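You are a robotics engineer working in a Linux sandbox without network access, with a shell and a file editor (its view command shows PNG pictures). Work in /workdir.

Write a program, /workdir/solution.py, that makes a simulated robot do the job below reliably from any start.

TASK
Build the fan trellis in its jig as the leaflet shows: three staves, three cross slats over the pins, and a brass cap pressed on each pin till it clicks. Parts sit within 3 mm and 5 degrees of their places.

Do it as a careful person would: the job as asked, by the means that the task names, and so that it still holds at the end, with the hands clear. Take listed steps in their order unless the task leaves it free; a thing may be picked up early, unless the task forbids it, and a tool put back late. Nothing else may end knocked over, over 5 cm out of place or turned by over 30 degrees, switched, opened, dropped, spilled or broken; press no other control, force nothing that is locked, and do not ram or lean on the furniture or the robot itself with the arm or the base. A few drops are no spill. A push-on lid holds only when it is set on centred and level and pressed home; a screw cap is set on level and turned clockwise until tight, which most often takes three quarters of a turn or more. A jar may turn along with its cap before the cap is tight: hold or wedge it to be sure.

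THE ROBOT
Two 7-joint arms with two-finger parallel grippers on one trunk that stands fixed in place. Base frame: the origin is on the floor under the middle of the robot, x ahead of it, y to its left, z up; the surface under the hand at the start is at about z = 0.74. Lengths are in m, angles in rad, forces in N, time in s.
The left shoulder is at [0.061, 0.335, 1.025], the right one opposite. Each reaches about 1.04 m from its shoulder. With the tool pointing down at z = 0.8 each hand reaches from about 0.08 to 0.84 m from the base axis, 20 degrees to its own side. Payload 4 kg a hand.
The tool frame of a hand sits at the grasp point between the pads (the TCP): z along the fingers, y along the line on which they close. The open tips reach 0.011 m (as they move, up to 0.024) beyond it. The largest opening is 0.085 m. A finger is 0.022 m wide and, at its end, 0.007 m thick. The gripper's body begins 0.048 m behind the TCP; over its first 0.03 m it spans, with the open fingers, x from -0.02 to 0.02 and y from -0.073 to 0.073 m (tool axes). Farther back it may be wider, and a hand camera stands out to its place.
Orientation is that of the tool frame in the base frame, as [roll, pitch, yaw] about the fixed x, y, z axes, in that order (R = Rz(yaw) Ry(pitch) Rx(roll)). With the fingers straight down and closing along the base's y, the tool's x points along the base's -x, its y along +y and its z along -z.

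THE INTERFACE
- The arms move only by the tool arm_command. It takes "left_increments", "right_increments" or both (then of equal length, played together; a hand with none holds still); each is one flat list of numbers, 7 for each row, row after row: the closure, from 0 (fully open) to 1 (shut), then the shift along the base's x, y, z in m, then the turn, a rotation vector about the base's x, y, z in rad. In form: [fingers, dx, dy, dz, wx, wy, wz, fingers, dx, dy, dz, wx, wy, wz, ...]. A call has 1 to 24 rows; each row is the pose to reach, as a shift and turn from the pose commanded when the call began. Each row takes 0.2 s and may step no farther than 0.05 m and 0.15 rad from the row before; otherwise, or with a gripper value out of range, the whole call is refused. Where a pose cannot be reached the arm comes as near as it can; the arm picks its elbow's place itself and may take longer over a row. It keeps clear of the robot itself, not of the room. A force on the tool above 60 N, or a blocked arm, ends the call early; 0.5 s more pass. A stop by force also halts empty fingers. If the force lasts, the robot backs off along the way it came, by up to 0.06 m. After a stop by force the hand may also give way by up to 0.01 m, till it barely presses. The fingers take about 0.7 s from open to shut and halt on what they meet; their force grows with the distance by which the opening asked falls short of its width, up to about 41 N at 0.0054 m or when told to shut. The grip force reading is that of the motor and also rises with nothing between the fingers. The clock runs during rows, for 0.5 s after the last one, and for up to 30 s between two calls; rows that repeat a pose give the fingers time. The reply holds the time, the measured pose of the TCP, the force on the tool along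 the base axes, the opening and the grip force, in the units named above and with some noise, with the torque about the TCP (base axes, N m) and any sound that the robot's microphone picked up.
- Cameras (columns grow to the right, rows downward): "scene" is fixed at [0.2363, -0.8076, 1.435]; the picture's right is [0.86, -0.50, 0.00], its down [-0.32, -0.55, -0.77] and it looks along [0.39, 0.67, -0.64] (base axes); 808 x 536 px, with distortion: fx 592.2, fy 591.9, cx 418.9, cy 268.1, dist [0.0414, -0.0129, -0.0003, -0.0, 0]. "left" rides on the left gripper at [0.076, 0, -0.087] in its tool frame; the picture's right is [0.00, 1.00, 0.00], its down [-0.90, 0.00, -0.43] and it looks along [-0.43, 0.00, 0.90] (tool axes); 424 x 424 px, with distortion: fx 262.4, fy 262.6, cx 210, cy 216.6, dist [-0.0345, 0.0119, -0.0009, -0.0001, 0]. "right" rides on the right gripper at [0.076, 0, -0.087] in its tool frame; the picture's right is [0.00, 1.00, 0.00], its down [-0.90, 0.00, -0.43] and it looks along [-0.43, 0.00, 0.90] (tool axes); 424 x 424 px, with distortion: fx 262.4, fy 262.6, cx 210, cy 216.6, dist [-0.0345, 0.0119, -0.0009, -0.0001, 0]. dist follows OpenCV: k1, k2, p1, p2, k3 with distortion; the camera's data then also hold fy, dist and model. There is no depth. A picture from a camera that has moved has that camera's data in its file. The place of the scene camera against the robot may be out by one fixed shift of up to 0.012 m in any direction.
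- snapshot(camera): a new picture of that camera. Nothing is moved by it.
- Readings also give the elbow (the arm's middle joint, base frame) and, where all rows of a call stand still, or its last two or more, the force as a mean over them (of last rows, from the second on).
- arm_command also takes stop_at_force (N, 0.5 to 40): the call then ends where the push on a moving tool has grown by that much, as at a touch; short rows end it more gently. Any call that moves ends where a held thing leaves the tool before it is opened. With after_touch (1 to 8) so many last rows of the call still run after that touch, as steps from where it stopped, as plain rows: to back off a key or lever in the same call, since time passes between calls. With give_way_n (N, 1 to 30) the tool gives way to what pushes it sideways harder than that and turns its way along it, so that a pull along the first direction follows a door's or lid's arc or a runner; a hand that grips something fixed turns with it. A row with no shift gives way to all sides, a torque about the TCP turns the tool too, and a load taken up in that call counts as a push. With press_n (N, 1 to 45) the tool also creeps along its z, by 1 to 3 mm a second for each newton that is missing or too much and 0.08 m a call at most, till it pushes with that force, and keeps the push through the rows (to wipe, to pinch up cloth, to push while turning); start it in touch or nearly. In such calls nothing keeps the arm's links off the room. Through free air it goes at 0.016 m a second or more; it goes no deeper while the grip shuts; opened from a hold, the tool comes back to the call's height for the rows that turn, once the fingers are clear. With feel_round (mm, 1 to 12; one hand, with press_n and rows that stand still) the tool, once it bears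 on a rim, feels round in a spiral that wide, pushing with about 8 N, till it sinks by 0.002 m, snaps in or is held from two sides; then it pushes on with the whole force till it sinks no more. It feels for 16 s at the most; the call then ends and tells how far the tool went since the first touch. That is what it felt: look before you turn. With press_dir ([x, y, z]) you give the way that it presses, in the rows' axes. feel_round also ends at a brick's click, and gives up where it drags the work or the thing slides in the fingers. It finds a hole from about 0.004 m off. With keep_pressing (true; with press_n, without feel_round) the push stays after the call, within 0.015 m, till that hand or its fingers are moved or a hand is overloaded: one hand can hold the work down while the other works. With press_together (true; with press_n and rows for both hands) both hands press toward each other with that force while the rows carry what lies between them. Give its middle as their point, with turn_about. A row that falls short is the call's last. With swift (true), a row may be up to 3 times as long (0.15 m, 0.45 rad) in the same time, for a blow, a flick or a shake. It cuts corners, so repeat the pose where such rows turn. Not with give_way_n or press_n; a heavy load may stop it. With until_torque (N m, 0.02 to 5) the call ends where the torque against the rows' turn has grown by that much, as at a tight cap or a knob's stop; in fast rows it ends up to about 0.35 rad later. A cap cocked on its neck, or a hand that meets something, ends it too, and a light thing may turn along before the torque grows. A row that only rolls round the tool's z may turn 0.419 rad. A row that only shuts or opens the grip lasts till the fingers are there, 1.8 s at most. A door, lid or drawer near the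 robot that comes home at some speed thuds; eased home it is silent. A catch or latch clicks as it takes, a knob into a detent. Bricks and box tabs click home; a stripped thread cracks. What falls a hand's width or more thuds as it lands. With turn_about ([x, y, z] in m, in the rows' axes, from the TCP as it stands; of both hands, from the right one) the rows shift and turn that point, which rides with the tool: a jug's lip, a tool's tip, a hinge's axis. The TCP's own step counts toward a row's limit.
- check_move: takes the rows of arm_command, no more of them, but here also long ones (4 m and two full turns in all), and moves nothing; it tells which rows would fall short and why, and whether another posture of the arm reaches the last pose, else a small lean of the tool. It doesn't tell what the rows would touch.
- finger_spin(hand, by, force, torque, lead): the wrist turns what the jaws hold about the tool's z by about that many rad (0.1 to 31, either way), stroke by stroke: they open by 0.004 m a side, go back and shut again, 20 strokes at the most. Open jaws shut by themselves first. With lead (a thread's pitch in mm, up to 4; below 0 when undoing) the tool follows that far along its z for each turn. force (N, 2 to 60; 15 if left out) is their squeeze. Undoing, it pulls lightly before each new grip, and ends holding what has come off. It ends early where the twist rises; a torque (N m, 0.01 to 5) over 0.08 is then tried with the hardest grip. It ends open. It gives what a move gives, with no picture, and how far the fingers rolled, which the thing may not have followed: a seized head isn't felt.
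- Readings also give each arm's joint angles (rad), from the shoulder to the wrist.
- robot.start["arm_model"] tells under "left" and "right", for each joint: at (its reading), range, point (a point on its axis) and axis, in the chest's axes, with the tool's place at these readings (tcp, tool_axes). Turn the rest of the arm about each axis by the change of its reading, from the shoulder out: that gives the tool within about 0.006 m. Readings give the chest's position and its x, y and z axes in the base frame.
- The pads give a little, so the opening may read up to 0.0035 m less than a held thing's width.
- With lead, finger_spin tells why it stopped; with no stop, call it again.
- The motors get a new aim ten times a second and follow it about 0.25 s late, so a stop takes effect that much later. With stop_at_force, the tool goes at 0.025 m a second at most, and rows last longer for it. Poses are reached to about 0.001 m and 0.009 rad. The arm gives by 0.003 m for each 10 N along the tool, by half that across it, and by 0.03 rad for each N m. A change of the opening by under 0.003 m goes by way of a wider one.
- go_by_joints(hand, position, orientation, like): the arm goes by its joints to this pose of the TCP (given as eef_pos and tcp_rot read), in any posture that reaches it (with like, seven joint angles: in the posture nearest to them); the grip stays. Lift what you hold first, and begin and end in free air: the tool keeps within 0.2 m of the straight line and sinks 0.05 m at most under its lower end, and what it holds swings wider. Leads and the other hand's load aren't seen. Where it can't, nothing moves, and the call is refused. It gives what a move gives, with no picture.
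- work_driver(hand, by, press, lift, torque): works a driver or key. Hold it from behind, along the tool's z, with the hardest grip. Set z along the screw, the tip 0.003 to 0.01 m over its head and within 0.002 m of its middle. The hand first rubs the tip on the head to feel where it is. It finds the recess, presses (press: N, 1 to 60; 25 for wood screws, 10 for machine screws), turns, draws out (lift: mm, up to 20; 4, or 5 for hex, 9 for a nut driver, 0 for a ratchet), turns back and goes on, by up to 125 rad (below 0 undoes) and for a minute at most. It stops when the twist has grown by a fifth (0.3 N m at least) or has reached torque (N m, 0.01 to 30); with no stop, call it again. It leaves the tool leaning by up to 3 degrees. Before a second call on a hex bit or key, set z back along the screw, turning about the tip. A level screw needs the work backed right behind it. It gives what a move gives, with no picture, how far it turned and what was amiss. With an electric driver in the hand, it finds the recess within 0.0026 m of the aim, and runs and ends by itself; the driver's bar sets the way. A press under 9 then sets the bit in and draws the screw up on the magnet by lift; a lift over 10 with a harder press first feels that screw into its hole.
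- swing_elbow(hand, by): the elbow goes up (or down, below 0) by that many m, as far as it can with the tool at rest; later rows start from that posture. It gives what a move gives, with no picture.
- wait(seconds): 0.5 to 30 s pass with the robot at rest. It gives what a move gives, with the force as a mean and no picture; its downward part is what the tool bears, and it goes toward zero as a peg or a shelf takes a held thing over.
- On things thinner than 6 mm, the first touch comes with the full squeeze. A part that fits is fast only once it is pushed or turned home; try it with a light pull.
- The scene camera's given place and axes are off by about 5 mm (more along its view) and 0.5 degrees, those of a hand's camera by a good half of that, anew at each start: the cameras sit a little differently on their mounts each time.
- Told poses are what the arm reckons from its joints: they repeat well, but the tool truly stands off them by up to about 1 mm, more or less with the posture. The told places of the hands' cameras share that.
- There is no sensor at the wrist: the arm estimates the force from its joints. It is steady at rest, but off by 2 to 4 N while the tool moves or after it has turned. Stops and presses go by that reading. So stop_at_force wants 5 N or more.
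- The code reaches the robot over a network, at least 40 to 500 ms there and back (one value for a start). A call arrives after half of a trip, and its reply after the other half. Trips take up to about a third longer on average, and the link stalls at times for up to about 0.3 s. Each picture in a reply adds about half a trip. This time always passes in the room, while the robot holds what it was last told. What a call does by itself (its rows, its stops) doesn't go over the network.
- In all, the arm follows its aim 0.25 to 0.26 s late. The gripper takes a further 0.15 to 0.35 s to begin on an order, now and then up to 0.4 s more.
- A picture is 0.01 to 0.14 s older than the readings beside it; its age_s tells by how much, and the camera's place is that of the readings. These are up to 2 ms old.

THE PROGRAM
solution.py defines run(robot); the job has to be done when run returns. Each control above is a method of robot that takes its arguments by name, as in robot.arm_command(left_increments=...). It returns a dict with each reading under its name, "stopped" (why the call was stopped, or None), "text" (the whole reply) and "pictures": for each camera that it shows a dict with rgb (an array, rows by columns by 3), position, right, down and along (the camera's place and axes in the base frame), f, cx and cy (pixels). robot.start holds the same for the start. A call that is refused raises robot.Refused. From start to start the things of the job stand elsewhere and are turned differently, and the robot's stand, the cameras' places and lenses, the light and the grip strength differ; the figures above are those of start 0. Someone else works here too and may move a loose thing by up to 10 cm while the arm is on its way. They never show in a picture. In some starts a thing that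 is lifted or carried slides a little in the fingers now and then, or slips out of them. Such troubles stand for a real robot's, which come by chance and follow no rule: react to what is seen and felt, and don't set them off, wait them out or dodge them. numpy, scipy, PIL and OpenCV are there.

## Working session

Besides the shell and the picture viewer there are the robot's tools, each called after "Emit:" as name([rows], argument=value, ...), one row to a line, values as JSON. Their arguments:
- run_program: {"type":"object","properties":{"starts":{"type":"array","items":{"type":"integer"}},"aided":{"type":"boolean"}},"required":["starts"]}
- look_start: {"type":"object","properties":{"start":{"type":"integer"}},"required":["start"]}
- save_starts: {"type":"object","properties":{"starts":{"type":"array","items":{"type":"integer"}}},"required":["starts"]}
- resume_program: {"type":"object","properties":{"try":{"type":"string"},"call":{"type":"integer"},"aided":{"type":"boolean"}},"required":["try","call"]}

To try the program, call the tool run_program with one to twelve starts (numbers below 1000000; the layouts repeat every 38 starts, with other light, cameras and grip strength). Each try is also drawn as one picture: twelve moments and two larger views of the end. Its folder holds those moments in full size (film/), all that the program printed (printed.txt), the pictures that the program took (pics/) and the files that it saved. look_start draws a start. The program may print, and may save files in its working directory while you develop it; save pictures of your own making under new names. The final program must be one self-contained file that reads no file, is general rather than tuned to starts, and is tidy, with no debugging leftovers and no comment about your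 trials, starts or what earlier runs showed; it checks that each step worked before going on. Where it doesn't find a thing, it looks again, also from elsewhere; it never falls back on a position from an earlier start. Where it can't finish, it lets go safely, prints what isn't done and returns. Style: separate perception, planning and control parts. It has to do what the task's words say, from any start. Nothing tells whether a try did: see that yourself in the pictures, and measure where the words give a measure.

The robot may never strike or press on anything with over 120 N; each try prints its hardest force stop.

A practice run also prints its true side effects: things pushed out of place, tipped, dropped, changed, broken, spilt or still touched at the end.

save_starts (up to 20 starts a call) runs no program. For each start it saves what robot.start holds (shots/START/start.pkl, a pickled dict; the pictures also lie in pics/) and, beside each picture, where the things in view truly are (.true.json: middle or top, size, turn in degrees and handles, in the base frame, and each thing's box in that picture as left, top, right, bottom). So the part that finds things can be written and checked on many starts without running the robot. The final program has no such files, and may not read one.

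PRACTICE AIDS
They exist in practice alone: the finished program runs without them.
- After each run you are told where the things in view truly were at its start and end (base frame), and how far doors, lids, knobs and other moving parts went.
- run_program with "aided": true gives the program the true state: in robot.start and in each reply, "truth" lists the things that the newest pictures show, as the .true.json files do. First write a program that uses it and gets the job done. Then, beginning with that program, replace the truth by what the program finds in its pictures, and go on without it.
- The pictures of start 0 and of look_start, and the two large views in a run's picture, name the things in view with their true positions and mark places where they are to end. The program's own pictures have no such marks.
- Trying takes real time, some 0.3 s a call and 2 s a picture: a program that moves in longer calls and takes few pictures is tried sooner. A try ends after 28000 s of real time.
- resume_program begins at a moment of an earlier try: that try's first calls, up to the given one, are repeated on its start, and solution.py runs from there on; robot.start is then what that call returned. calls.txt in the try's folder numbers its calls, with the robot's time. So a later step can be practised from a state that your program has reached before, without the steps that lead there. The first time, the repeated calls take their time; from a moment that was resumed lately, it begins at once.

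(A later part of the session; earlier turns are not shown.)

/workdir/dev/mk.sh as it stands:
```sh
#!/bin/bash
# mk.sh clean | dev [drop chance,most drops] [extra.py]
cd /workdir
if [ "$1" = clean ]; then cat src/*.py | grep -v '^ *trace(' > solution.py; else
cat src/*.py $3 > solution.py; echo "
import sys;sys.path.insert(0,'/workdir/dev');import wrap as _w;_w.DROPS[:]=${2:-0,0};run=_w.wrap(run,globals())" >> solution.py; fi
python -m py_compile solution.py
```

```bash
cd /workdir; cat src/70_job.py
```

```text
class Job:
    """The steps of the leaflet. Each is checked, and is taken up anew after a setback."""

    TRIES = 10
    HOVER = 37 * MM

    def __init__(self, robot):
        self.arms = [Arm(robot, hand) for hand in ("left", "right")]
        self.bench = Bench()
        self.surveys, self.calibrated, self.fresh = 0, [], False
        self.troubles, self.slot, self.focus = [], None, None

    def build(self):
        """Builds as much as it can, in the leaflet's order; tells whether the last look bears it all out."""
        failures = Counter()
        while True:
            tasks = [task for task in self.bench.open_slots() or ["last look"] if failures[task] < self.TRIES]
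            if not tasks:
                return False
            try:
                if not self.fresh:
                    self.clear_hands()
                    self.survey()
                elif isinstance(tasks[0], Slot):
                    self.fill(*self.choose(tasks))
                else:
                    self.last_look()
                    return True
            except Setback as setback:
                task = self.slot or tasks[0]
                print(f"{task}: {setback}")
                failures[task] += 1
                self.troubles += [] if self.focus is None else [self.focus]
                self.fresh = False
            self.slot = self.focus = None

    def shunned(self, places):
        """A cost for places near which something went wrong before."""
        return sum((norm(places[..., :2] - place[:2]) < 0.02 for place in self.troubles), np.zeros(places.shape[:-1]))

    # ---- moving about and looking ----

    def parking(self, arm):
        return frame(pointing_down(0), (0.4, PARKING_Y * arm.chain.side, TABLE_Z + 0.18))

    def park(self, arm):
        if not arm.parked:
            arm.travel(self.parking(arm), Room(self.bench))
            if abs(arm.joints[Chain.SWIVEL]) > 0.4:
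                arm.swing_to(self.parking(arm))
            arm.parked = True

    def travel(self, arm, goal, opening=None):
        """Takes an arm to a pose, with the other one out of the way."""
        for other in self.arms:
            if other is not arm:
                self.park(other)
        arm.opening = arm.opening if opening is None else opening
        arm.travel(goal, Room(self.bench))

    def overview(self, arm, places):
        views = []
        for pose in plan_overviews(arm.chain, places, Room(self.bench)):
            self.travel(arm, pose, None if arm.load else FULL_GAP)
            views.append(arm.look())
        return views

    def look_at(self, arm, target, distance, count, slant=0.35):
        views, room = [], Room(self.bench)
        for _ in range(count):
            pose = plan_view(arm.chain, arm.aim, target, distance, 0.35 if views else slant, views, room)
            if pose is None:
                raise Setback("there is no way to look at it closely")
            self.travel(arm, pose, FULL_GAP)
            views.append(arm.look())
        return views

    def survey(self):
        """Finds everything on the table anew, from other viewpoints each time."""
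        dx, dy = 0.03 * np.sin(2.4 * self.surveys), 0.05 * np.sin(1.7 * self.surveys)
        self.surveys += 1
        places = [(0.46, 0.42), (0.63, 0.42), (0.8, 0.42), (0.8, 0.13), (0.63, 0.13), (0.46, 0.13)]
        views = {}
        for arm in self.arms:
            views[arm] = self.overview(arm, [(x + dx, (y + dy) * arm.chain.side) for x, y in places])
            if arm not in self.calibrated:
                calibrate(views[arm])
        every = [view for arm in self.arms for view in views[arm]]
        top = TopView(every)
        if not self.bench.find_fixtures(top, every):
            raise Setback("the board or the jig is not to be seen")
        for arm in reversed(self.arms):
            if arm not in self.calibrated:
                self.calibrate(arm, views[arm])
        self.bench.find_parts(top, every)
        trace("survey", *self.bench.bodies())
        self.fresh = True

    def calibrate(self, arm, earlier):
        """Finds the camera's seat and the arm's sag on the jig, and corrects earlier views."""
        jig = self.bench.jig
        views = self.look_at(arm, jig.place, 0.24, 3)
        if not all(self.bench.track([view]) for view in views):
            raise Setback("the jig is not where it was")
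        calibrate(views, jig)
        underside = carry(jig.pose, box(steps(165, 5), steps(110, 5), (-12,)))
        sag = np.clip((underside[:, 2] - resting_z(underside, [self.bench.board])).min(), -5 * MM, 5 * MM)
        trace("calibrated", arm.hand, sag / MM, offset(CAMERA_MOUNT, arm.camera.local) / slack(1, 1))
        arm.sag, arm.aim, jig.local = sag, shift(z=-sag) @ arm.aim, shift(z=-sag) @ jig.local
        for view in earlier:
            view.told = view.local = shift(z=-sag) @ view.told
        self.calibrated.append(arm)

    def nearest_arm(self, place):
        return min(self.arms, key=lambda arm: norm(place - arm.chain.shoulder) + 0.12 * arm.parked)

    def last_look(self):
        """Checks the whole trellis; the hand stays high above it."""
        jig, arm = self.bench.jig, self.nearest_arm(self.bench.jig.place)
        views = self.look_at(arm, jig.place, 0.24, 2) + self.overview(arm, [jig.place[:2]])
        if not self.bench.track(views):
            raise Setback("the jig is not where it was")
        self.bench.review(views)
        if self.bench.open_slots():
            raise Setback("a part is not in its place")

    def inspect(self, part, placed):
        """Looks at a loose part from several sides; gives the views."""
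        self.focus, arm = part.place, self.nearest_arm(part.place)
        if part.shape is CAP:
            views = self.look_at(arm, part.place, 0.17, 3, slant=0)
        else:
            views = self.look_at(arm, part.place, 0.22 if part.shape in STAVES else 0.19, 2)
        on_jig = JIG.solids[0].distance(carry(inverse(self.bench.jig.pose), part.place) * (1, 1, 0)) < 1 * MM
        if on_jig and not self.bench.track(views, part):
            raise Setback("the jig is not where it was")
        if not (placed and self.bench.confirm(views, part, 0.6) or self.bench.identify(views, part)):
            raise Setback(f"the {part.shape.name} is not where it was")
        return views

    # ---- one part ----

    def choose(self, slots):
        """The slot to fill next, and the part to fill it with."""
        alike = STAVES if slots[0].shape in STAVES else SLATS if slots[0].shape in SLATS else (CAP,)
        needed = sum(slot.shape in alike and slot not in self.bench.built for step in LEAFLET for slot in step)
        options = []
        for rank, part in enumerate(part for part in self.bench.loose if part.shape in alike):
            for turn_of_slot, slot in enumerate(slot for slot in slots if part.shape in (slot.shape, *STAVES)):
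                distance = norm(part.place - self.bench.seat(slot)[:3, 3])
                doubt = 1.5 * (part.shape is not slot.shape or rank >= needed) + self.shunned(part.place)
                # What lies on top of other things, or nearly in a slot already, comes first.
                cost = distance + doubt + 0.1 * turn_of_slot - 30 * part.place[2] * (alike != (CAP,)) - 3 * (distance < 0.015)
                options.append((cost, slot, part))
        if not options:
            raise Setback("no such part is to be seen")
        return min(options, key=lambda option: option[0])[1:]

    def fill(self, slot, part):
        """Works on a part until it is seen to sit in a slot, or heard to click home."""
        self.slot, placed = slot, False
        for attempt in range(7):
            views = self.inspect(part, placed and slot.shape is not CAP)
            if part.shape is not slot.shape:
                raise Setback(f"seen closely, this is a {part.shape.name}")
            if self.bench.sits_in(part, slot):
                if slot.shape is CAP:
                    self.press_with_tips(part, slot)
                break
            self.bench.ground(part)
            part, placed, clicked = self.advance(part, slot, views, choosy=attempt == 0)
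            if clicked:
                break
        else:
            raise Setback("the part does not come to sit right")
        self.bench.build_in(part, slot)
        trace("BUILT", str(slot))

    def advance(self, part, slot, views, choosy):
        """Moves a part into its slot, or else to a free spot where it can be gripped better.

        Gives the part, whether it went into the slot, and whether it clicked.
        """
        lie, room = Lie(part), Room(self.bench, part)
        seats = seatings(self.bench.seat(slot), slot.shape)
        to_slot = lie.upright and plan_transfer(self.arms, lie, lambda grasp: (seats, 0), room)
        to_hand = lie.needs_both_hands and plan_transfer(self.arms, lie, lambda grasp: (meetings(lie, room), 0), room)
        if to_hand:
            return self.put_aside(self.hand_over(self.pick(to_hand, part, views))), False, False
        awkward = not to_slot or choosy and to_slot.cost > 10
        to_spot = awkward and plan_regrasp(self.arms, self.bench, part, slot, self.shunned)
        if to_spot:
            return self.set_down(self.pick(to_spot, part, views), to_spot.end), False, False
        if not to_slot:
            raise Setback("no hand gets at the part")
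        part, clicked = self.place(self.pick(to_slot, part, views), slot)
        return part, True, clicked

    def pick(self, transfer, part, views):
        """Grips a loose part as a transfer says; gives the arm that holds it."""
        arm, grasp = transfer.arm, transfer.grasp
        self.travel(arm, shift(z=self.HOVER) @ transfer.start @ grasp.tool, grasp.opening + 0.02)
        views = [view for view in views if view.camera is arm.camera] + [arm.look()]
        if not self.bench.confirm(views, part, 0.35 if part.shape is CAP else 0.45):
            raise Setback(f"the {part.shape.name} has been moved")
        self.bench.ground(part)
        start = frame(transfer.start[:3, :3], part.place) if part.shape is CAP else Lie(part).frames[0]
        goal = start @ grasp.tool
        arm.set_fingers(grasp.opening)
        above = shift(z=20 * MM) @ goal
        arm.follow(glide(arm.aim, above, 10 * MM) + glide(above, goal, 5 * MM) + [goal])
        trace("down", arm.lag / MM)
        if arm.lag[2] > 2.5 * MM:
            raise Setback("the fingers came down on something")
        arm.grip(transfer.lie, grasp)
        self.bench.loose.remove(part)
        self.focus = None
        return arm

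    def hand_over(self, giver):
        """Passes a long part to the other hand, which takes it a side further round; gives that arm."""
        taker, room = next(arm for arm in self.arms if arm is not giver), Room(self.bench)
        plan = plan_handover(giver, taker, room)
        if plan is None:
            raise Setback("the hands cannot meet to turn the part over")
        held, lie, grasp, taken = plan

        def way_out(arm, pose):
            back = pose @ shift(z=-0.04)
            return back, shift(y=0.15 * arm.chain.side) @ back

        self.travel(giver, held @ giver.grasp.tool)
        back, aside = way_out(taker, taken @ grasp.tool)
        taker.opening = grasp.opening + 0.01
        taker.travel(aside, room)
        taker.slide(back, 0.02)
        taker.slide(taken @ grasp.tool, 5 * MM)
        taker.grip(lie, grasp)
        giver.release()
        back, aside = way_out(giver, giver.aim)
        giver.slide(back, 8 * MM)
        giver.slide(aside, 0.03)
        return taker

    def let_go(self, arm):
        """Opens the fingers and lifts them clear; gives the part, which now counts as loose."""
        part = Body(arm.load.shape, arm.pose @ arm.load.local)
        self.bench.loose.append(part)
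        arm.release()
        arm.rise(self.HOVER)
        return part

    def set_down(self, arm, end):
        self.focus, goal = end[:3, 3], end @ arm.grasp.tool
        self.travel(arm, shift(z=20 * MM) @ goal)
        arm.slide(goal, 4 * MM)
        trace("set down", arm.lag / MM)
        if arm.lag[2] > 6 * MM:
            raise Setback("something lies on the spot")
        return self.let_go(arm)

    def put_aside(self, arm):
        """Sets the held part down on a free spot nearby; gives the part."""
        spots, free = free_spots(self.bench, arm.load.shape)
        places = spots[free][:, :3, 3]
        costs = spot_costs(places, arm.pose[:3, 3], arm.load.shape) + 3 * self.shunned(places)
        ends = settings_down(arm.lie, np.eye(4), spots[free], costs)
        _, end = cheapest(arm.chain, *ends(arm.grasp), arm.grasp, Room(self.bench))
        if end is None:
            raise Setback("there is no free spot for the held part")
        return self.set_down(arm, end)

    def place(self, arm, slot):
        """Puts the held part into its slot; gives the part, and whether it clicked home."""
        clicks = arm.clicks
        for _ in range(3):
            seat = self.take_aim(arm, slot)
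            if seat is None:
                self.find_jig(arm)
            elif slot.shape is CAP and self.set_on_pin(arm, seat):
                self.press(arm, clicks, 40)
                return self.let_go(arm), arm.clicks > clicks
            elif slot.shape is not CAP and self.lower(arm, seat):
                return self.let_go(arm), False
        raise Setback("the part does not go in")

    def take_aim(self, arm, slot):
        """Hovers over a slot; gives the pose that the load is to take, or None if the jig is gone."""
        seat = self.bench.seat(slot)
        _, end = cheapest(arm.chain, seatings(seat, slot.shape), 0, arm.grasp, Room(self.bench))
        if end is None:
            raise Setback("the slot cannot be reached with this grip")
        height = self.HOVER - carry(slot.local, slot.shape.corners)[:, 2].min()
        views = []
        for pose in plan_aiming(arm.chain, shift(z=height) @ end @ arm.grasp.tool, slot.shape, Room(self.bench)):
            self.travel(arm, pose)
            views.append(arm.look())
            if not self.bench.track(views, arm.load):
                return None
        if not self.bench.track_load(views, arm.load):
            raise Setback("the part does not sit right in the fingers")
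        found = self.bench.find_pin(views, slot, arm.load) if slot.shape is CAP else self.bench.seat(slot)
        if found is None:
            raise Setback("the pin is not bare")
        found = found @ inverse(seat) @ end
        arm.slide(shift(z=height) @ found @ inverse(arm.load.local), 10 * MM)
        return found

    def find_jig(self, arm):
        x, y, _ = self.bench.jig.place
        views = self.overview(arm, [(x + dx, y + dy) for dx, dy in ((-0.05, 0.1), (0.1, 0.1), (0.1, -0.1), (-0.05, -0.1))])
        if not views or not self.bench.find_fixtures(TopView(views), views, arm.load):
            raise Setback("the jig is not where it was")

    def over(self, pose, height):
        return shift(*self.bench.jig.pose[:3, 2] * height) @ pose

    def lower(self, arm, seat):
        """Lowers a stave or slat home, feeling round if it catches; tells whether it got there."""
        goal = seat @ inverse(arm.load.local)
        arm.home_in(self.over(goal, 25 * MM if arm.load.shape in SLATS else 14 * MM))
        for depth in (1, 3, 5):
            target = self.over(goal, -depth * MM)
            arm.slide(target, 2.5 * MM)
            trace("lowered", arm.lag / MM)
            if arm.lag[2] > 0.7 * MM:
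                break
        for radius in (1 * MM, 2 * MM):
            if arm.lag[2] > 3.2 * MM:
                angles = np.arange(13) * np.pi / 6
                arm.follow([shift(radius * np.cos(a), radius * np.sin(a)) @ target for a in angles] + [target] * 2)
                trace("WIGGLED", arm.lag / MM)
        return arm.lag[2] <= 3.2 * MM

    def set_on_pin(self, arm, seat):
        """Brings the cap's mouth over the pin's tip, lets it centre itself there, and grips it anew."""
        goal = seat @ inverse(arm.load.local)
        for x, y in ((0, 0), (1.5, 0), (-1.5, 0), (0, 2), (0, -2)):
            tried = shift(*seat[:3, :3] @ (x * MM, y * MM, 0)) @ goal
            arm.home_in(self.over(tried, 13 * MM))
            arm.slide(self.over(tried, 6.3 * MM), 2 * MM)
            trace("entered", arm.lag / MM)
            if arm.lag[2] < 2.2 * MM:
                arm.release()
                arm.slide(self.over(seat @ arm.grasp.tool, 1.5 * MM), 2 * MM)
                arm.grip(arm.lie, arm.grasp)
                return True
            arm.slide(self.over(tried, 13 * MM), 2 * MM)
        return False

    def press(self, arm, clicks, most):
        """Presses down in short steps, until a step after a new click or up to `most` newtons."""
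        up, start, rest = self.bench.jig.pose[:3, 2], arm.pose[:3, 3], arm.force
        for _ in range(16):
            drift, clicked = arm.pose[:3, 3] - start, arm.clicks > clicks
            arm.slide(shift(*-3 * MM * up - 0.6 * (drift - up * (drift @ up))) @ arm.aim, 2 * MM)
            if clicked or (arm.force - rest) @ up > most:
                break
        trace("press", (arm.pose[:3, 3] - start) / MM, arm.lag / MM, arm.force - rest, arm.clicks - clicks)
        arm.slide(frame(arm.aim[:3, :3], start + up * min(0, (arm.pose[:3, 3] - start) @ up + 1 * MM)), 4 * MM)

    def press_with_tips(self, cap, slot):
        """Presses home, with the shut fingers, a cap that stands on its pin."""
        tips = Grasp(0, shift(z=7.5 * MM + tip_reach(0)) @ frame(pointing_down(0)), 0, 0)
        seats, room = seatings(self.bench.seat(slot), CAP), Room(self.bench, cap)
        (_, end), arm = min(((cheapest(arm.chain, seats, 0, tips, room), arm) for arm in self.arms), key=lambda o: o[0][0])
        if end is None:
            raise Setback("no hand gets at the cap to press it")
        self.travel(arm, shift(z=25 * MM) @ end @ tips.tool)
        arm.set_fingers(0)
        arm.slide(shift(z=5 * MM) @ end @ tips.tool, 4 * MM)
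        clicks = arm.clicks
        self.press(arm, clicks, 45)
        if arm.clicks == clicks:
            print(f"{slot}: pressed hard, but no click was heard")
        arm.rise(self.HOVER)

    def clear_hands(self):
        """Sets down what a hand still holds, and lifts the hands clear of all things."""
        for arm in self.arms:
            if arm.load and arm.holds():
                self.put_aside(arm)
            arm.load = self.focus = None
            if arm.aim[2, 3] < TABLE_Z + 0.11:
                arm.rise(TABLE_Z + 0.12 - arm.aim[2, 3])

    def begin(self):
        """Brings both elbows up and the hands out to the sides."""
        for arm in self.arms:
            with suppress(Setback):
                arm.swing_to(self.parking(arm))
                arm.parked = True

    def finish(self):
        """Leaves both hands empty and clear; with no free spot, a load is set down where it is."""
        with suppress(Setback):
            self.clear_hands()
        for arm in (arm for arm in self.arms if arm.load):
            with suppress(Setback):
                arm.slide(shift(z=TABLE_Z - arm.aim[2, 3]) @ arm.aim, 4 * MM, stop_at_force=6)
            with suppress(Setback):
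                self.let_go(arm)


def run(robot):
    job = Job(robot)
    job.begin()
    try:
        done = job.build()
    finally:
        job.finish()
    undone = [str(slot) for step in LEAFLET for slot in step if slot not in job.bench.built]
    print("The trellis is built." if done else "Not done: " + ", ".join(undone or ["the last look"]))
```

```bash
cd /workdir; dev/mk.sh clean; grep -c trace solution.py; python -m pyflakes solution.py 2>&1 | head; wc solution.py; cat dev/wrap.py; cat dev/v.py; cat dev/t18.py; cat dev/t25.py
```

```text
0
python3.13: No module named pyflakes
  2153  12943 104104 solution.py
"""Development only: records every call for offline replay; the program never sees the truth."""
import pickle,time,sys,traceback,numpy as np
DROPS=[0,0]
class Logged:
    def __init__(s,robot,path='calls.pkl'):
        s._r=robot;s.Refused=robot.Refused;s._f=open(path,'wb');s.start=dict(robot.start)
        s._log('start',{},dict(s.start));s.truth=s.start.pop('truth',None) or [];s.t=0;s.n=0;s.armed=False;s.p,s.left=DROPS;s.rng=np.random.default_rng()
    def _log(s,*a): pickle.dump(a,s._f);s._f.flush()
    def inject(s,kw):
        k=[k for k in kw if 'incre' in k][0];R=np.reshape(kw[k],(-1,7)).copy()
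        armed,s.armed=s.armed,len(R)==1 and R[0,0]==1
        if armed and len(R)>6 and R[-1,3]>.01 and s.rng.random()<s.p and s.left>0:
            i=s.rng.integers(2,len(R)-2);R[i:,0]=.5;kw[k]=R[:i+3].ravel().tolist();s.left-=1;return k
    def __getattr__(s,name):
        def call(**kw):
            s.n+=1;inj=name=='arm_command' and s.inject(kw)
            try: r=getattr(s._r,name)(**kw)
            except s.Refused as e: s._log(name,kw,str(e));raise
            if inj:r=s._r.arm_command(**{inj:[1,0,0,0,0,0,0]});r['stopped']='INJECTED DROP'
            s._log(name,kw,r);s.t=r.get('time',s.t)
            if name=='snapshot':s.truth=r.get('truth') or []
            elif name!='arm_command':s.trace('JOINTS')
            if r.get('heard') and r['heard']!='snap':s.trace('HEARD',r['heard'])
            return {k:v for k,v in r.items() if k!='truth'}
        return call
def fmt(x,T):
    if hasattr(x,'shape') and hasattr(x,'local'):
        k=x.shape.name.split()[0];c=[t for t in T if k in t['name']];P=x.pose
        p=(P@[0,0,{'pinned':.009,'notched':.0025,'jig':-.0025}.get(k,0),1])[:3];tl=np.degrees(np.arccos(np.clip(P[2,2],-1,1)))
        if not c: return f'<{k} {fmt(p*1e3,T)} t{tl:.0f}>'
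        t=min(c,key=lambda t:np.linalg.norm(p-t['centre']));e=(p-t['centre'])*1e3
        if np.abs(e).max()>15:return f'<{k} NONE {fmt(p*1e3,T)}>'
        return f"<{k} e{fmt(e,T)} t{tl:.0f}/{t['tilt']}>"
    if isinstance(x,np.ndarray):return '['+' '.join('%.1f'%v for v in x.ravel())+']'
    if isinstance(x,(float,np.floating)):return '%.3g'%x if abs(x)<.1 or abs(x)>10 else '%.2f'%x
    if isinstance(x,tuple):return ' '.join(fmt(v,T) for v in x)
    return str(x)
def wrap(run,G,path='calls.pkl',log='log.txt'):
    def run2(robot):
        r=Logged(robot,path);f=open(log,'w')
        def trace(*a):print(f'[{r.n} {r.t:.0f}s]',fmt(a,r.truth),file=f,flush=True)
        def say(*a):trace('SAY',*a);print(f'[{r.n}]',*a)
        hook(G,r);G['print']=say;G['trace']=r.trace=trace
        try: run(r)
        except Exception: say(traceback.format_exc()[-500:])
    return run2
def calls(path):
    out=[]
    with open(path,'rb') as f:
        while True:
            try: out.append(pickle.load(f))
            except EOFError: return out
def hook(G,r,path='eps.pkl'):
    """records the arguments of the bench's perception calls"""
    f=open(path,'wb');V=G['View'];vi=V.__init__
    def init(s,*a):vi(s,*a);s.n=r.n
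    V.__init__=init
    def pk(x,B):
        if isinstance(x,V):return ('view',x.n,x.camera.hand,x.camera.local,x.camera.references,x.told,x.gap)
        if isinstance(x,G['Body']):return ('body',x.shape.name,x.pose,x.hand,B.loose.index(x) if x in B.loose else None)
        if isinstance(x,G['Slot']):return ('slot',x.shape.name,x.side,x.row)
        if isinstance(x,list):return [pk(y,B) for y in x]
        return None if isinstance(x,G['TopView']) else x
    def w(name,fn):
        def g(B,*a,**k):
            st=dict(board=B.board and B.board.local,jig=B.jig and B.jig.local,built=[(pk(s,B),b.local) for s,b in B.built.items()],loose=[(b.shape.name,b.pose) for b in B.loose])
            pickle.dump((name,r.n,st,pk(list(a),B)),f);f.flush();return fn(B,*a,**k)
        return g
    for name in ('identify','confirm','track','track_load','find_parts','find_fixtures','find_pin','find_near'):
        if hasattr(G['Bench'],name):setattr(G['Bench'],name,w(name,getattr(G['Bench'],name)))
def ROLL(r):
    import os
    on=int(abs(r.start['left_eef_pos'][0])*1e4)%2==0
    if on:r.p=0;r.left=3
    return on
import os;os.environ['OPENBLAS_NUM_THREADS']='1'
import sys,glob,pickle,time;sys.path.insert(0,'/workdir/dev')
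from mont import mont
for _f in sorted(glob.glob('/workdir/src/*.py')): exec(compile(open(_f).read(),_f,'exec'))
np.set_printoptions(precision=2,suppress=True,linewidth=200,legacy="1.25")
def load(r): return pickle.load(open(f'/workdir/runs/{r}/out.pkl','rb'))
def mk(p,cam):
    v=View(p,cam,p['gap']);v.rgb=p['rgb'];v.p=p;return v
def draw(v,bodies,others=(),k=3,mask=True,crop=None):
    im=cv2.resize(np.ascontiguousarray(v.rgb[...,::-1]),None,fx=k,fy=k,interpolation=cv2.INTER_CUBIC)
    if mask:
        cs,_=cv2.findContours(cv2.resize((~v.open_area()).astype(np.uint8),None,fx=k,fy=k),cv2.RETR_LIST,cv2.CHAIN_APPROX_NONE);cv2.drawContours(im,cs,-1,(255,128,0),1)
    if bodies:
        o=Outline(v,list(bodies),others)
        for u in (v.project(o.points())+.5)*k-.5: cv2.circle(im,tuple(int(round(x)) for x in u),1,(255,0,255),-1)
    if crop is not None:
        u=(v.project(np.array(crop[0]))+.5)*k;im=cv2.getRectSubPix(im,(crop[1]*k,)*2,tuple(float(x) for x in np.clip(u,0,423*k)))
    return im
def tune(P,score,steps=(1.0,0.5,0.3),keys=None):
    for st in steps:
        for k in keys or list(P):
            x0=P[k];f=lambda x:score({**P,k:x})
            xs=[x0-st,x0,x0+st];ys=[f(x) for x in xs]
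            for _ in range(4):
                if ys[0]>ys[1] and ys[0]>ys[2]: xs=[xs[0]-st]+xs[:2];ys=[f(xs[0])]+ys[:2]
                elif ys[2]>ys[1]: xs=xs[1:]+[xs[2]+st];ys=ys[1:]+[f(xs[2])]
            d=ys[0]-2*ys[1]+ys[2]
            P[k]=round(float(xs[1]+(np.clip(0.5*(ys[0]-ys[2])/d,-1,1)*st if d<0 else 0)),2)
        print(st,score(P),P,flush=True)
from wrap import calls
def rundir(s): return sorted(glob.glob(f'/workdir/runs/*_start{s}'))[-1] if isinstance(s,int) else '/workdir/runs/'+s
def allviews(s,cams=None):
    C=calls(rundir(s)+'/calls.pkl');cams=cams or {h:Camera(h) for h in ('left','right')};V=[]
    for n,(name,kw,r) in enumerate(C):
        if name=='snapshot':
            h=kw['camera'];p=r['pictures'][h];p['gap']=last[h+'_finger_gap'];v=mk(p,cams[h]);v.n=n;v.truth=r.get('truth');V.append(v)
        elif isinstance(r,dict): last=r
    return V,C[0][2].get('truth')
def cmp(b,T):
    k=b.shape.name.split()[0];c=[t for t in T if k in t['name']]
    if not c: return f' {k}?'
    t=min(c,key=lambda t:norm(b.place[:2]-t['centre'][:2]));e=norm(b.place[:2]-t['centre'][:2])*1e3
    a=(heading_of(b.pose)/DEG-t['yaw']+180)%360-180
    if k in('short','medium','long','board'):a=a%180-90
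    if k=='cap':return f' c{e:.0f}' if e<8 else f' c!{b.place}'
    return f' {k[:2]}{e:.0f}'+(f'/{a:.0f}!' if abs(a)>2 else '')
S6=[40, 42, 45, 46, 55, 58, 59, 60, 64, 68, 72, 74]
def setup(s):
    _,cams,b,j=[d for d in pickle.load(open('/workdir/dev/cal6.pkl','rb')) if d[0]==s][0]
    A,T=allviews(f'006_start{s}')
    for v in A:v.camera.local=cams[v.camera.hand]
    L=[v for v in A if v.camera.hand=='left'];R=[v for v in A if v.camera.hand=='right']
    return L,R,T,Body(BOARD,b),Body(JIG,j)
def trace(*a):pass
from wrap import fmt
SH={s.name:s for s in (CAP,JIG,BOARD,*STAVES,*SLATS)}
def runs(pat):return [os.path.basename(os.path.dirname(p)) for q in pat.split() for p in sorted(glob.glob(f'/workdir/runs/{q}/eps.pkl'))]
def episodes(run,names,sel=lambda n,a:True):
    """yields (call number, make) ; make() gives a fresh (bench, args, truth)"""
    C=calls(rundir(run)+'/calls.pkl')
    for name,n,st,args in calls(rundir(run)+'/eps.pkl'):
        if name not in names.split() or not sel(n,args):continue
        def make(st=st,args=args):
            B=Bench();cams={};T=[]
            if st['board'] is not None:B.board=Body(BOARD,st['board'])
            if st['jig'] is not None:B.jig=Body(JIG,st['jig'])
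            B.built={Slot(SH[s[1]],s[2],s[3]):Body(SH[s[1]],l,B.jig) for s,l in st['built']};B.loose=[Body(SH[s],p) for s,p in st['loose']]
            def up(x):
                if isinstance(x,list):return [up(y) for y in x]
                if not isinstance(x,tuple):return x
                if x[0]=='slot':return Slot(SH[x[1]],x[2],x[3])
                if x[0]=='body':return B.loose[x[4]] if x[4] is not None else Body(SH[x[1]],x[2],hand=x[3])
                c=cams.setdefault(x[2],Camera(x[2]));c.local,c.references=x[3],x[4];r=C[x[1]][2]
                v=View(r['pictures'][x[2]],c,x[6]);v.told=v.local=x[5];v.n=x[1];v.rgb=r['pictures'][x[2]]['rgb'];v.truth=r.get('truth') or []
                T[:]=v.truth+[t for t in T if t not in v.truth];return v
            return B,up(args),T
        yield n,make
# t18 RUNS NAMES [shape] [from to]: re-runs recorded perception calls
exec(open('/workdir/dev/v.py').read())
a=sys.argv[3:];sh=a.pop(0) if a and not a[0].isdigit() else '';lo,hi=map(int,a) if a else (0,9999)
for r in runs(sys.argv[1]):
  for name in sys.argv[2].split():
    for n,make in episodes(r,name,lambda n,a:lo<=n<=hi and (not sh or sh in a[1][1])):
        B,args,T=make();t0=time.time()
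        def trace(*a):print(r[4:],n,fmt(a,T)[:250])
        if name in('find_parts','find_fixtures'):args[0]=TopView(args[1])
        res=getattr(B,name)(*args)
        if name=='find_parts':trace('=>',time.time()-t0,' '.join(cmp(b,T) for b in B.loose))
# t25 RUN:n ... : raw close views, with the fit of the current source if FIT=1
exec(open('/workdir/dev/v.py').read())
ims=[]
for a in sys.argv[1:]:
    r,m=a.split(':');E=list(episodes(r,'identify'));n,make=min(E,key=lambda e:abs(e[0]-int(m)))
    B,(views,part),T=make()
    def trace(*a):print(r,n,fmt(a,T)[:200])
    if os.environ.get('FIT'):B.identify(views,part)
    for v in views:
        im=draw(v,[part] if os.environ.get('FIT') else [],B.bodies(part),k=2,mask=False);cv2.putText(im,f'{r} {v.n}',(5,30),0,1,(0,0,255),2);ims.append(im)
mont(ims,min(4,len(ims)),480 if len(ims)>2 else 848)
```

Emit:
run_program(starts=[101,102,103,104])

```text
start 101: the program ran to its end; ended at 745 s after 408 calls; force stops 0; side effects: none; picture: runs/012_start101/film.png
truly, at the start (base frame, m): white trellis jig middle [0.544, 0.173, 0.759], turned -163.0 degrees; pinned stave middle [0.66, 0.365, 0.764], turned 0.0 degrees; pinned stave middle [0.66, 0.485, 0.764], turned 0.0 degrees; notched stave middle [0.66, 0.425, 0.757], turned 0.0 degrees; short cross slat middle [0.703, -0.09, 0.761], turned -90.0 degrees; medium cross slat middle [0.703, -0.145, 0.761], turned -90.0 degrees; long cross slat middle [0.703, -0.2, 0.761], turned -90.0 degrees; brass dome cap middle [0.798, 0.045, 0.756], turned -140.0 degrees; brass dome cap middle [0.525, -0.036, 0.756], turned 176.0 degrees; brass dome cap middle [0.492, -0.254, 0.747], turned -89.0 degrees; brass dome cap middle [0.462, -0.078, 0.747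], turned -144.0 degrees; brass dome cap middle [0.513, -0.288, 0.747], turned -100.0 degrees; brass dome cap middle [0.79, -0.112, 0.756], turned -6.0 degrees; trellis kit board middle [0.66, 0.14, 0.748], turned -90.0 degrees
truly, at the end (base frame, m): white trellis jig middle [0.544, 0.173, 0.759], turned -163.0 degrees; pinned stave middle [0.564, 0.12, 0.776], turned -149.0 degrees; pinned stave middle [0.53, 0.228, 0.776], turned -177.0 degrees; notched stave middle [0.543, 0.172, 0.769], turned -163.0 degrees; short cross slat middle [0.584, 0.185, 0.777], turned 17.0 degrees; medium cross slat middle [0.51, 0.162, 0.777], turned 17.0 degrees; long cross slat middle [0.436, 0.139, 0.777], turned 17.0 degrees; brass dome cap middle [0.57, 0.23, 0.789], turned 175.0 degrees; brass dome cap middle [0.598, 0.141, 0.789], turned -154.0 degrees; brass dome cap middle [0.462, 0.058, 0.789], turned 1.0 degrees; brass dome cap middle [0.53, 0.099, 0.789], turned -120.0 degrees; brass dome cap middle [0.411, 0.221, 0.789], turned -75.0 degrees; brass dome cap middle [0.491, 0.225, 0.789], turned 38.0 degrees; trellis kit board middle [0.66, 0.14, 0.748], turned -90.0 degrees
The trellis is built.

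start 102: the program ran to its end; ended at 919 s after 517 calls; force stops 0; side effects: none; picture: runs/012_start102/film.png
truly, at the start (base frame, m): white trellis jig middle [0.532, 0.14, 0.758], turned 167.0 degrees; pinned stave middle [0.71, 0.365, 0.764], turned 0.0 degrees; pinned stave middle [0.578, 0.414, 0.764], turned 5.0 degrees; notched stave middle [0.696, 0.561, 0.757], turned 13.0 degrees; short cross slat middle [0.752, -0.09, 0.761], turned -90.0 degrees; medium cross slat middle [0.752, -0.145, 0.761], turned -90.0 degrees; long cross slat middle [0.752, -0.2, 0.761], turned -90.0 degrees; brass dome cap middle [0.471, -0.217, 0.747], turned 94.0 degrees; brass dome cap middle [0.603, -0.147, 0.756], turned 119.0 degrees; brass dome cap middle [0.649, -0.076, 0.756], turned 172.0 degrees; brass dome cap middle [0.841, -0.1, 0.756], turned -92.0 degrees; brass dome cap middle [0.847, 0.01, 0.756], turned -81.0 degrees; brass dome cap middle [0.603, -0.254, 0.756], turned 121.0 degrees; trellis kit board middle [0.71, 0.14, 0.748], turned -90.0 degrees
truly, at the end (base frame, m): white trellis jig middle [0.532, 0.14, 0.758], turned 167.0 degrees; pinned stave middle [0.546, 0.194, 0.776], turned 153.0 degrees; pinned stave middle [0.52, 0.085, 0.775], turned -179.0 degrees; notched stave middle [0.529, 0.141, 0.769], turned 167.0 degrees; short cross slat middle [0.57, 0.131, 0.778], turned -13.0 degrees; medium cross slat middle [0.495, 0.148, 0.775], turned -13.0 degrees; long cross slat middle [0.419, 0.165, 0.771], turned -13.0 degrees; brass dome cap middle [0.4, 0.082, 0.782], turned 117.0 degrees; brass dome cap middle [0.48, 0.084, 0.786], turned 157.0 degrees; brass dome cap middle [0.56, 0.085, 0.789], turned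 -156.0 degrees; brass dome cap middle [0.509, 0.212, 0.787], turned -47.0 degrees; brass dome cap middle [0.581, 0.177, 0.79], turned -139.0 degrees; brass dome cap middle [0.438, 0.248, 0.784], turned 172.0 degrees; trellis kit board middle [0.71, 0.14, 0.748], turned -90.0 degrees
left cap of the short slat: the cap has been moved
right cap of the long slat: the cap is not where it was
right cap of the short slat: the pin is not bare
The trellis is built.

start 103: the program ran to its end; ended at 723 s after 428 calls; force stops 0; side effects: none; picture: runs/012_start103/film.png
truly, at the start (base frame, m): white trellis jig middle [0.569, 0.075, 0.759], turned -169.0 degrees; pinned stave middle [0.521, 0.259, 0.764], turned -6.0 degrees; pinned stave middle [0.585, 0.435, 0.764], turned -171.0 degrees; notched stave middle [0.66, 0.325, 0.757], turned 0.0 degrees; short cross slat middle [0.703, -0.19, 0.761], turned -90.0 degrees; medium cross slat middle [0.703, -0.245, 0.761], turned -90.0 degrees; long cross slat middle [0.703, -0.3, 0.761], turned -90.0 degrees; brass dome cap middle [0.727, -0.095, 0.756], turned 73.0 degrees; brass dome cap middle [0.431, -0.142, 0.747], turned -92.0 degrees; brass dome cap middle [0.425, -0.31, 0.747], turned -32.0 degrees; brass dome cap middle [0.534, -0.294, 0.756], turned -78.0 degrees; brass dome cap middle [0.467, -0.279, 0.747], turned 119.0 degrees; brass dome cap middle [0.555, -0.258, 0.756], turned -17.0 degrees; trellis kit board middle [0.66, 0.04, 0.748], turned -90.0 degrees
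truly, at the end (base frame, m): white trellis jig middle [0.569, 0.076, 0.759], turned -169.0 degrees; pinned stave middle [0.56, 0.132, 0.776], turned 177.0 degrees; pinned stave middle [0.582, 0.021, 0.776], turned -155.0 degrees; notched stave middle [0.567, 0.075, 0.769], turned -169.0 degrees; short cross slat middle [0.61, 0.083, 0.777], turned 11.0 degrees; medium cross slat middle [0.533, 0.068, 0.777], turned -169.0 degrees; long cross slat middle [0.456, 0.054, 0.777], turned 11.0 degrees; brass dome cap middle [0.618, 0.038, 0.789], turned 85.0 degrees; brass dome cap middle [0.546, 0.004, 0.789], turned -75.0 degrees; brass dome cap middle [0.44, 0.138, 0.789], turned 8.0 degrees; brass dome cap middle [0.52, 0.134, 0.789], turned -33.0 degrees; brass dome cap middle [0.473, -0.03, 0.789], turned 145.0 degrees; brass dome cap middle [0.6, 0.13, 0.789], turned 9.0 degrees; trellis kit board middle [0.66, 0.04, 0.748], turned -90.0 degrees
left cap of the long slat: the cap is not where it was
The trellis is built.

start 104: the program ran to its end; ended at 844 s after 457 calls; force stops 0; side effects: none; picture: runs/012_start104/film.png
truly, at the start (base frame, m): white trellis jig middle [0.678, 0.036, 0.759], turned 78.0 degrees; pinned stave middle [0.667, 0.302, 0.764], turned -9.0 degrees; pinned stave middle [0.66, 0.385, 0.764], turned 0.0 degrees; notched stave middle [0.662, 0.476, 0.754], turned -7.0 degrees; short cross slat middle [0.703, -0.19, 0.761], turned -90.0 degrees; medium cross slat middle [0.703, -0.245, 0.761], turned -90.0 degrees; long cross slat middle [0.703, -0.3, 0.761], turned -90.0 degrees; brass dome cap middle [0.45, 0.092, 0.747], turned -65.0 degrees; brass dome cap middle [0.426, -0.149, 0.747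], turned 93.0 degrees; brass dome cap middle [0.352, -0.115, 0.747], turned 27.0 degrees; brass dome cap middle [0.426, -0.297, 0.747], turned 64.0 degrees; brass dome cap middle [0.562, -0.371, 0.756], turned -113.0 degrees; brass dome cap middle [0.531, -0.267, 0.756], turned 77.0 degrees; trellis kit board middle [0.66, 0.04, 0.748], turned -90.0 degrees
truly, at the end (base frame, m): white trellis jig middle [0.679, 0.036, 0.759], turned 78.0 degrees; pinned stave middle [0.623, 0.046, 0.776], turned 92.0 degrees; pinned stave middle [0.733, 0.022, 0.776], turned 64.0 degrees; notched stave middle [0.679, 0.039, 0.769], turned 78.0 degrees; short cross slat middle [0.669, -0.004, 0.777], turned -103.0 degrees; medium cross slat middle [0.686, 0.071, 0.777], turned -103.0 degrees; long cross slat middle [0.703, 0.148, 0.777], turned -103.0 degrees; brass dome cap middle [0.624, 0.006, 0.789], turned -76.0 degrees; brass dome cap middle [0.622, 0.086, 0.789], turned 148.0 degrees; brass dome cap middle [0.62, 0.166, 0.789], turned 80.0 degrees; brass dome cap middle [0.786, 0.129, 0.789], turned 77.0 degrees; brass dome cap middle [0.75, 0.057, 0.789], turned -131.0 degrees; brass dome cap middle [0.715, -0.014, 0.789], turned 52.0 degrees; trellis kit board middle [0.66, 0.04, 0.748], turned -90.0 degrees; trellis leaflet middle [0.942, -0.125, 0.873], turned -91.0 degrees
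right cap of the long slat: the cap is not where it was
The trellis is built.
```

```bash
cd /workdir; cp solution.py dev/fallback_012.py; cp -r src /tmp/src_012; ls runs/012_start102 runs/012_start102/film
```

```text
runs/012_start102:
calls.txt
film
film.png
pics
printed.txt
solution.py

runs/012_start102/film:
00_0s.png
01_28s.png
02_67s.png
03_112s.png
04_164s.png
05_205s.png
06_290s.png
07_365s.png
08_508s.png
09_634s.png
10_830s.png
11_919s.png
```

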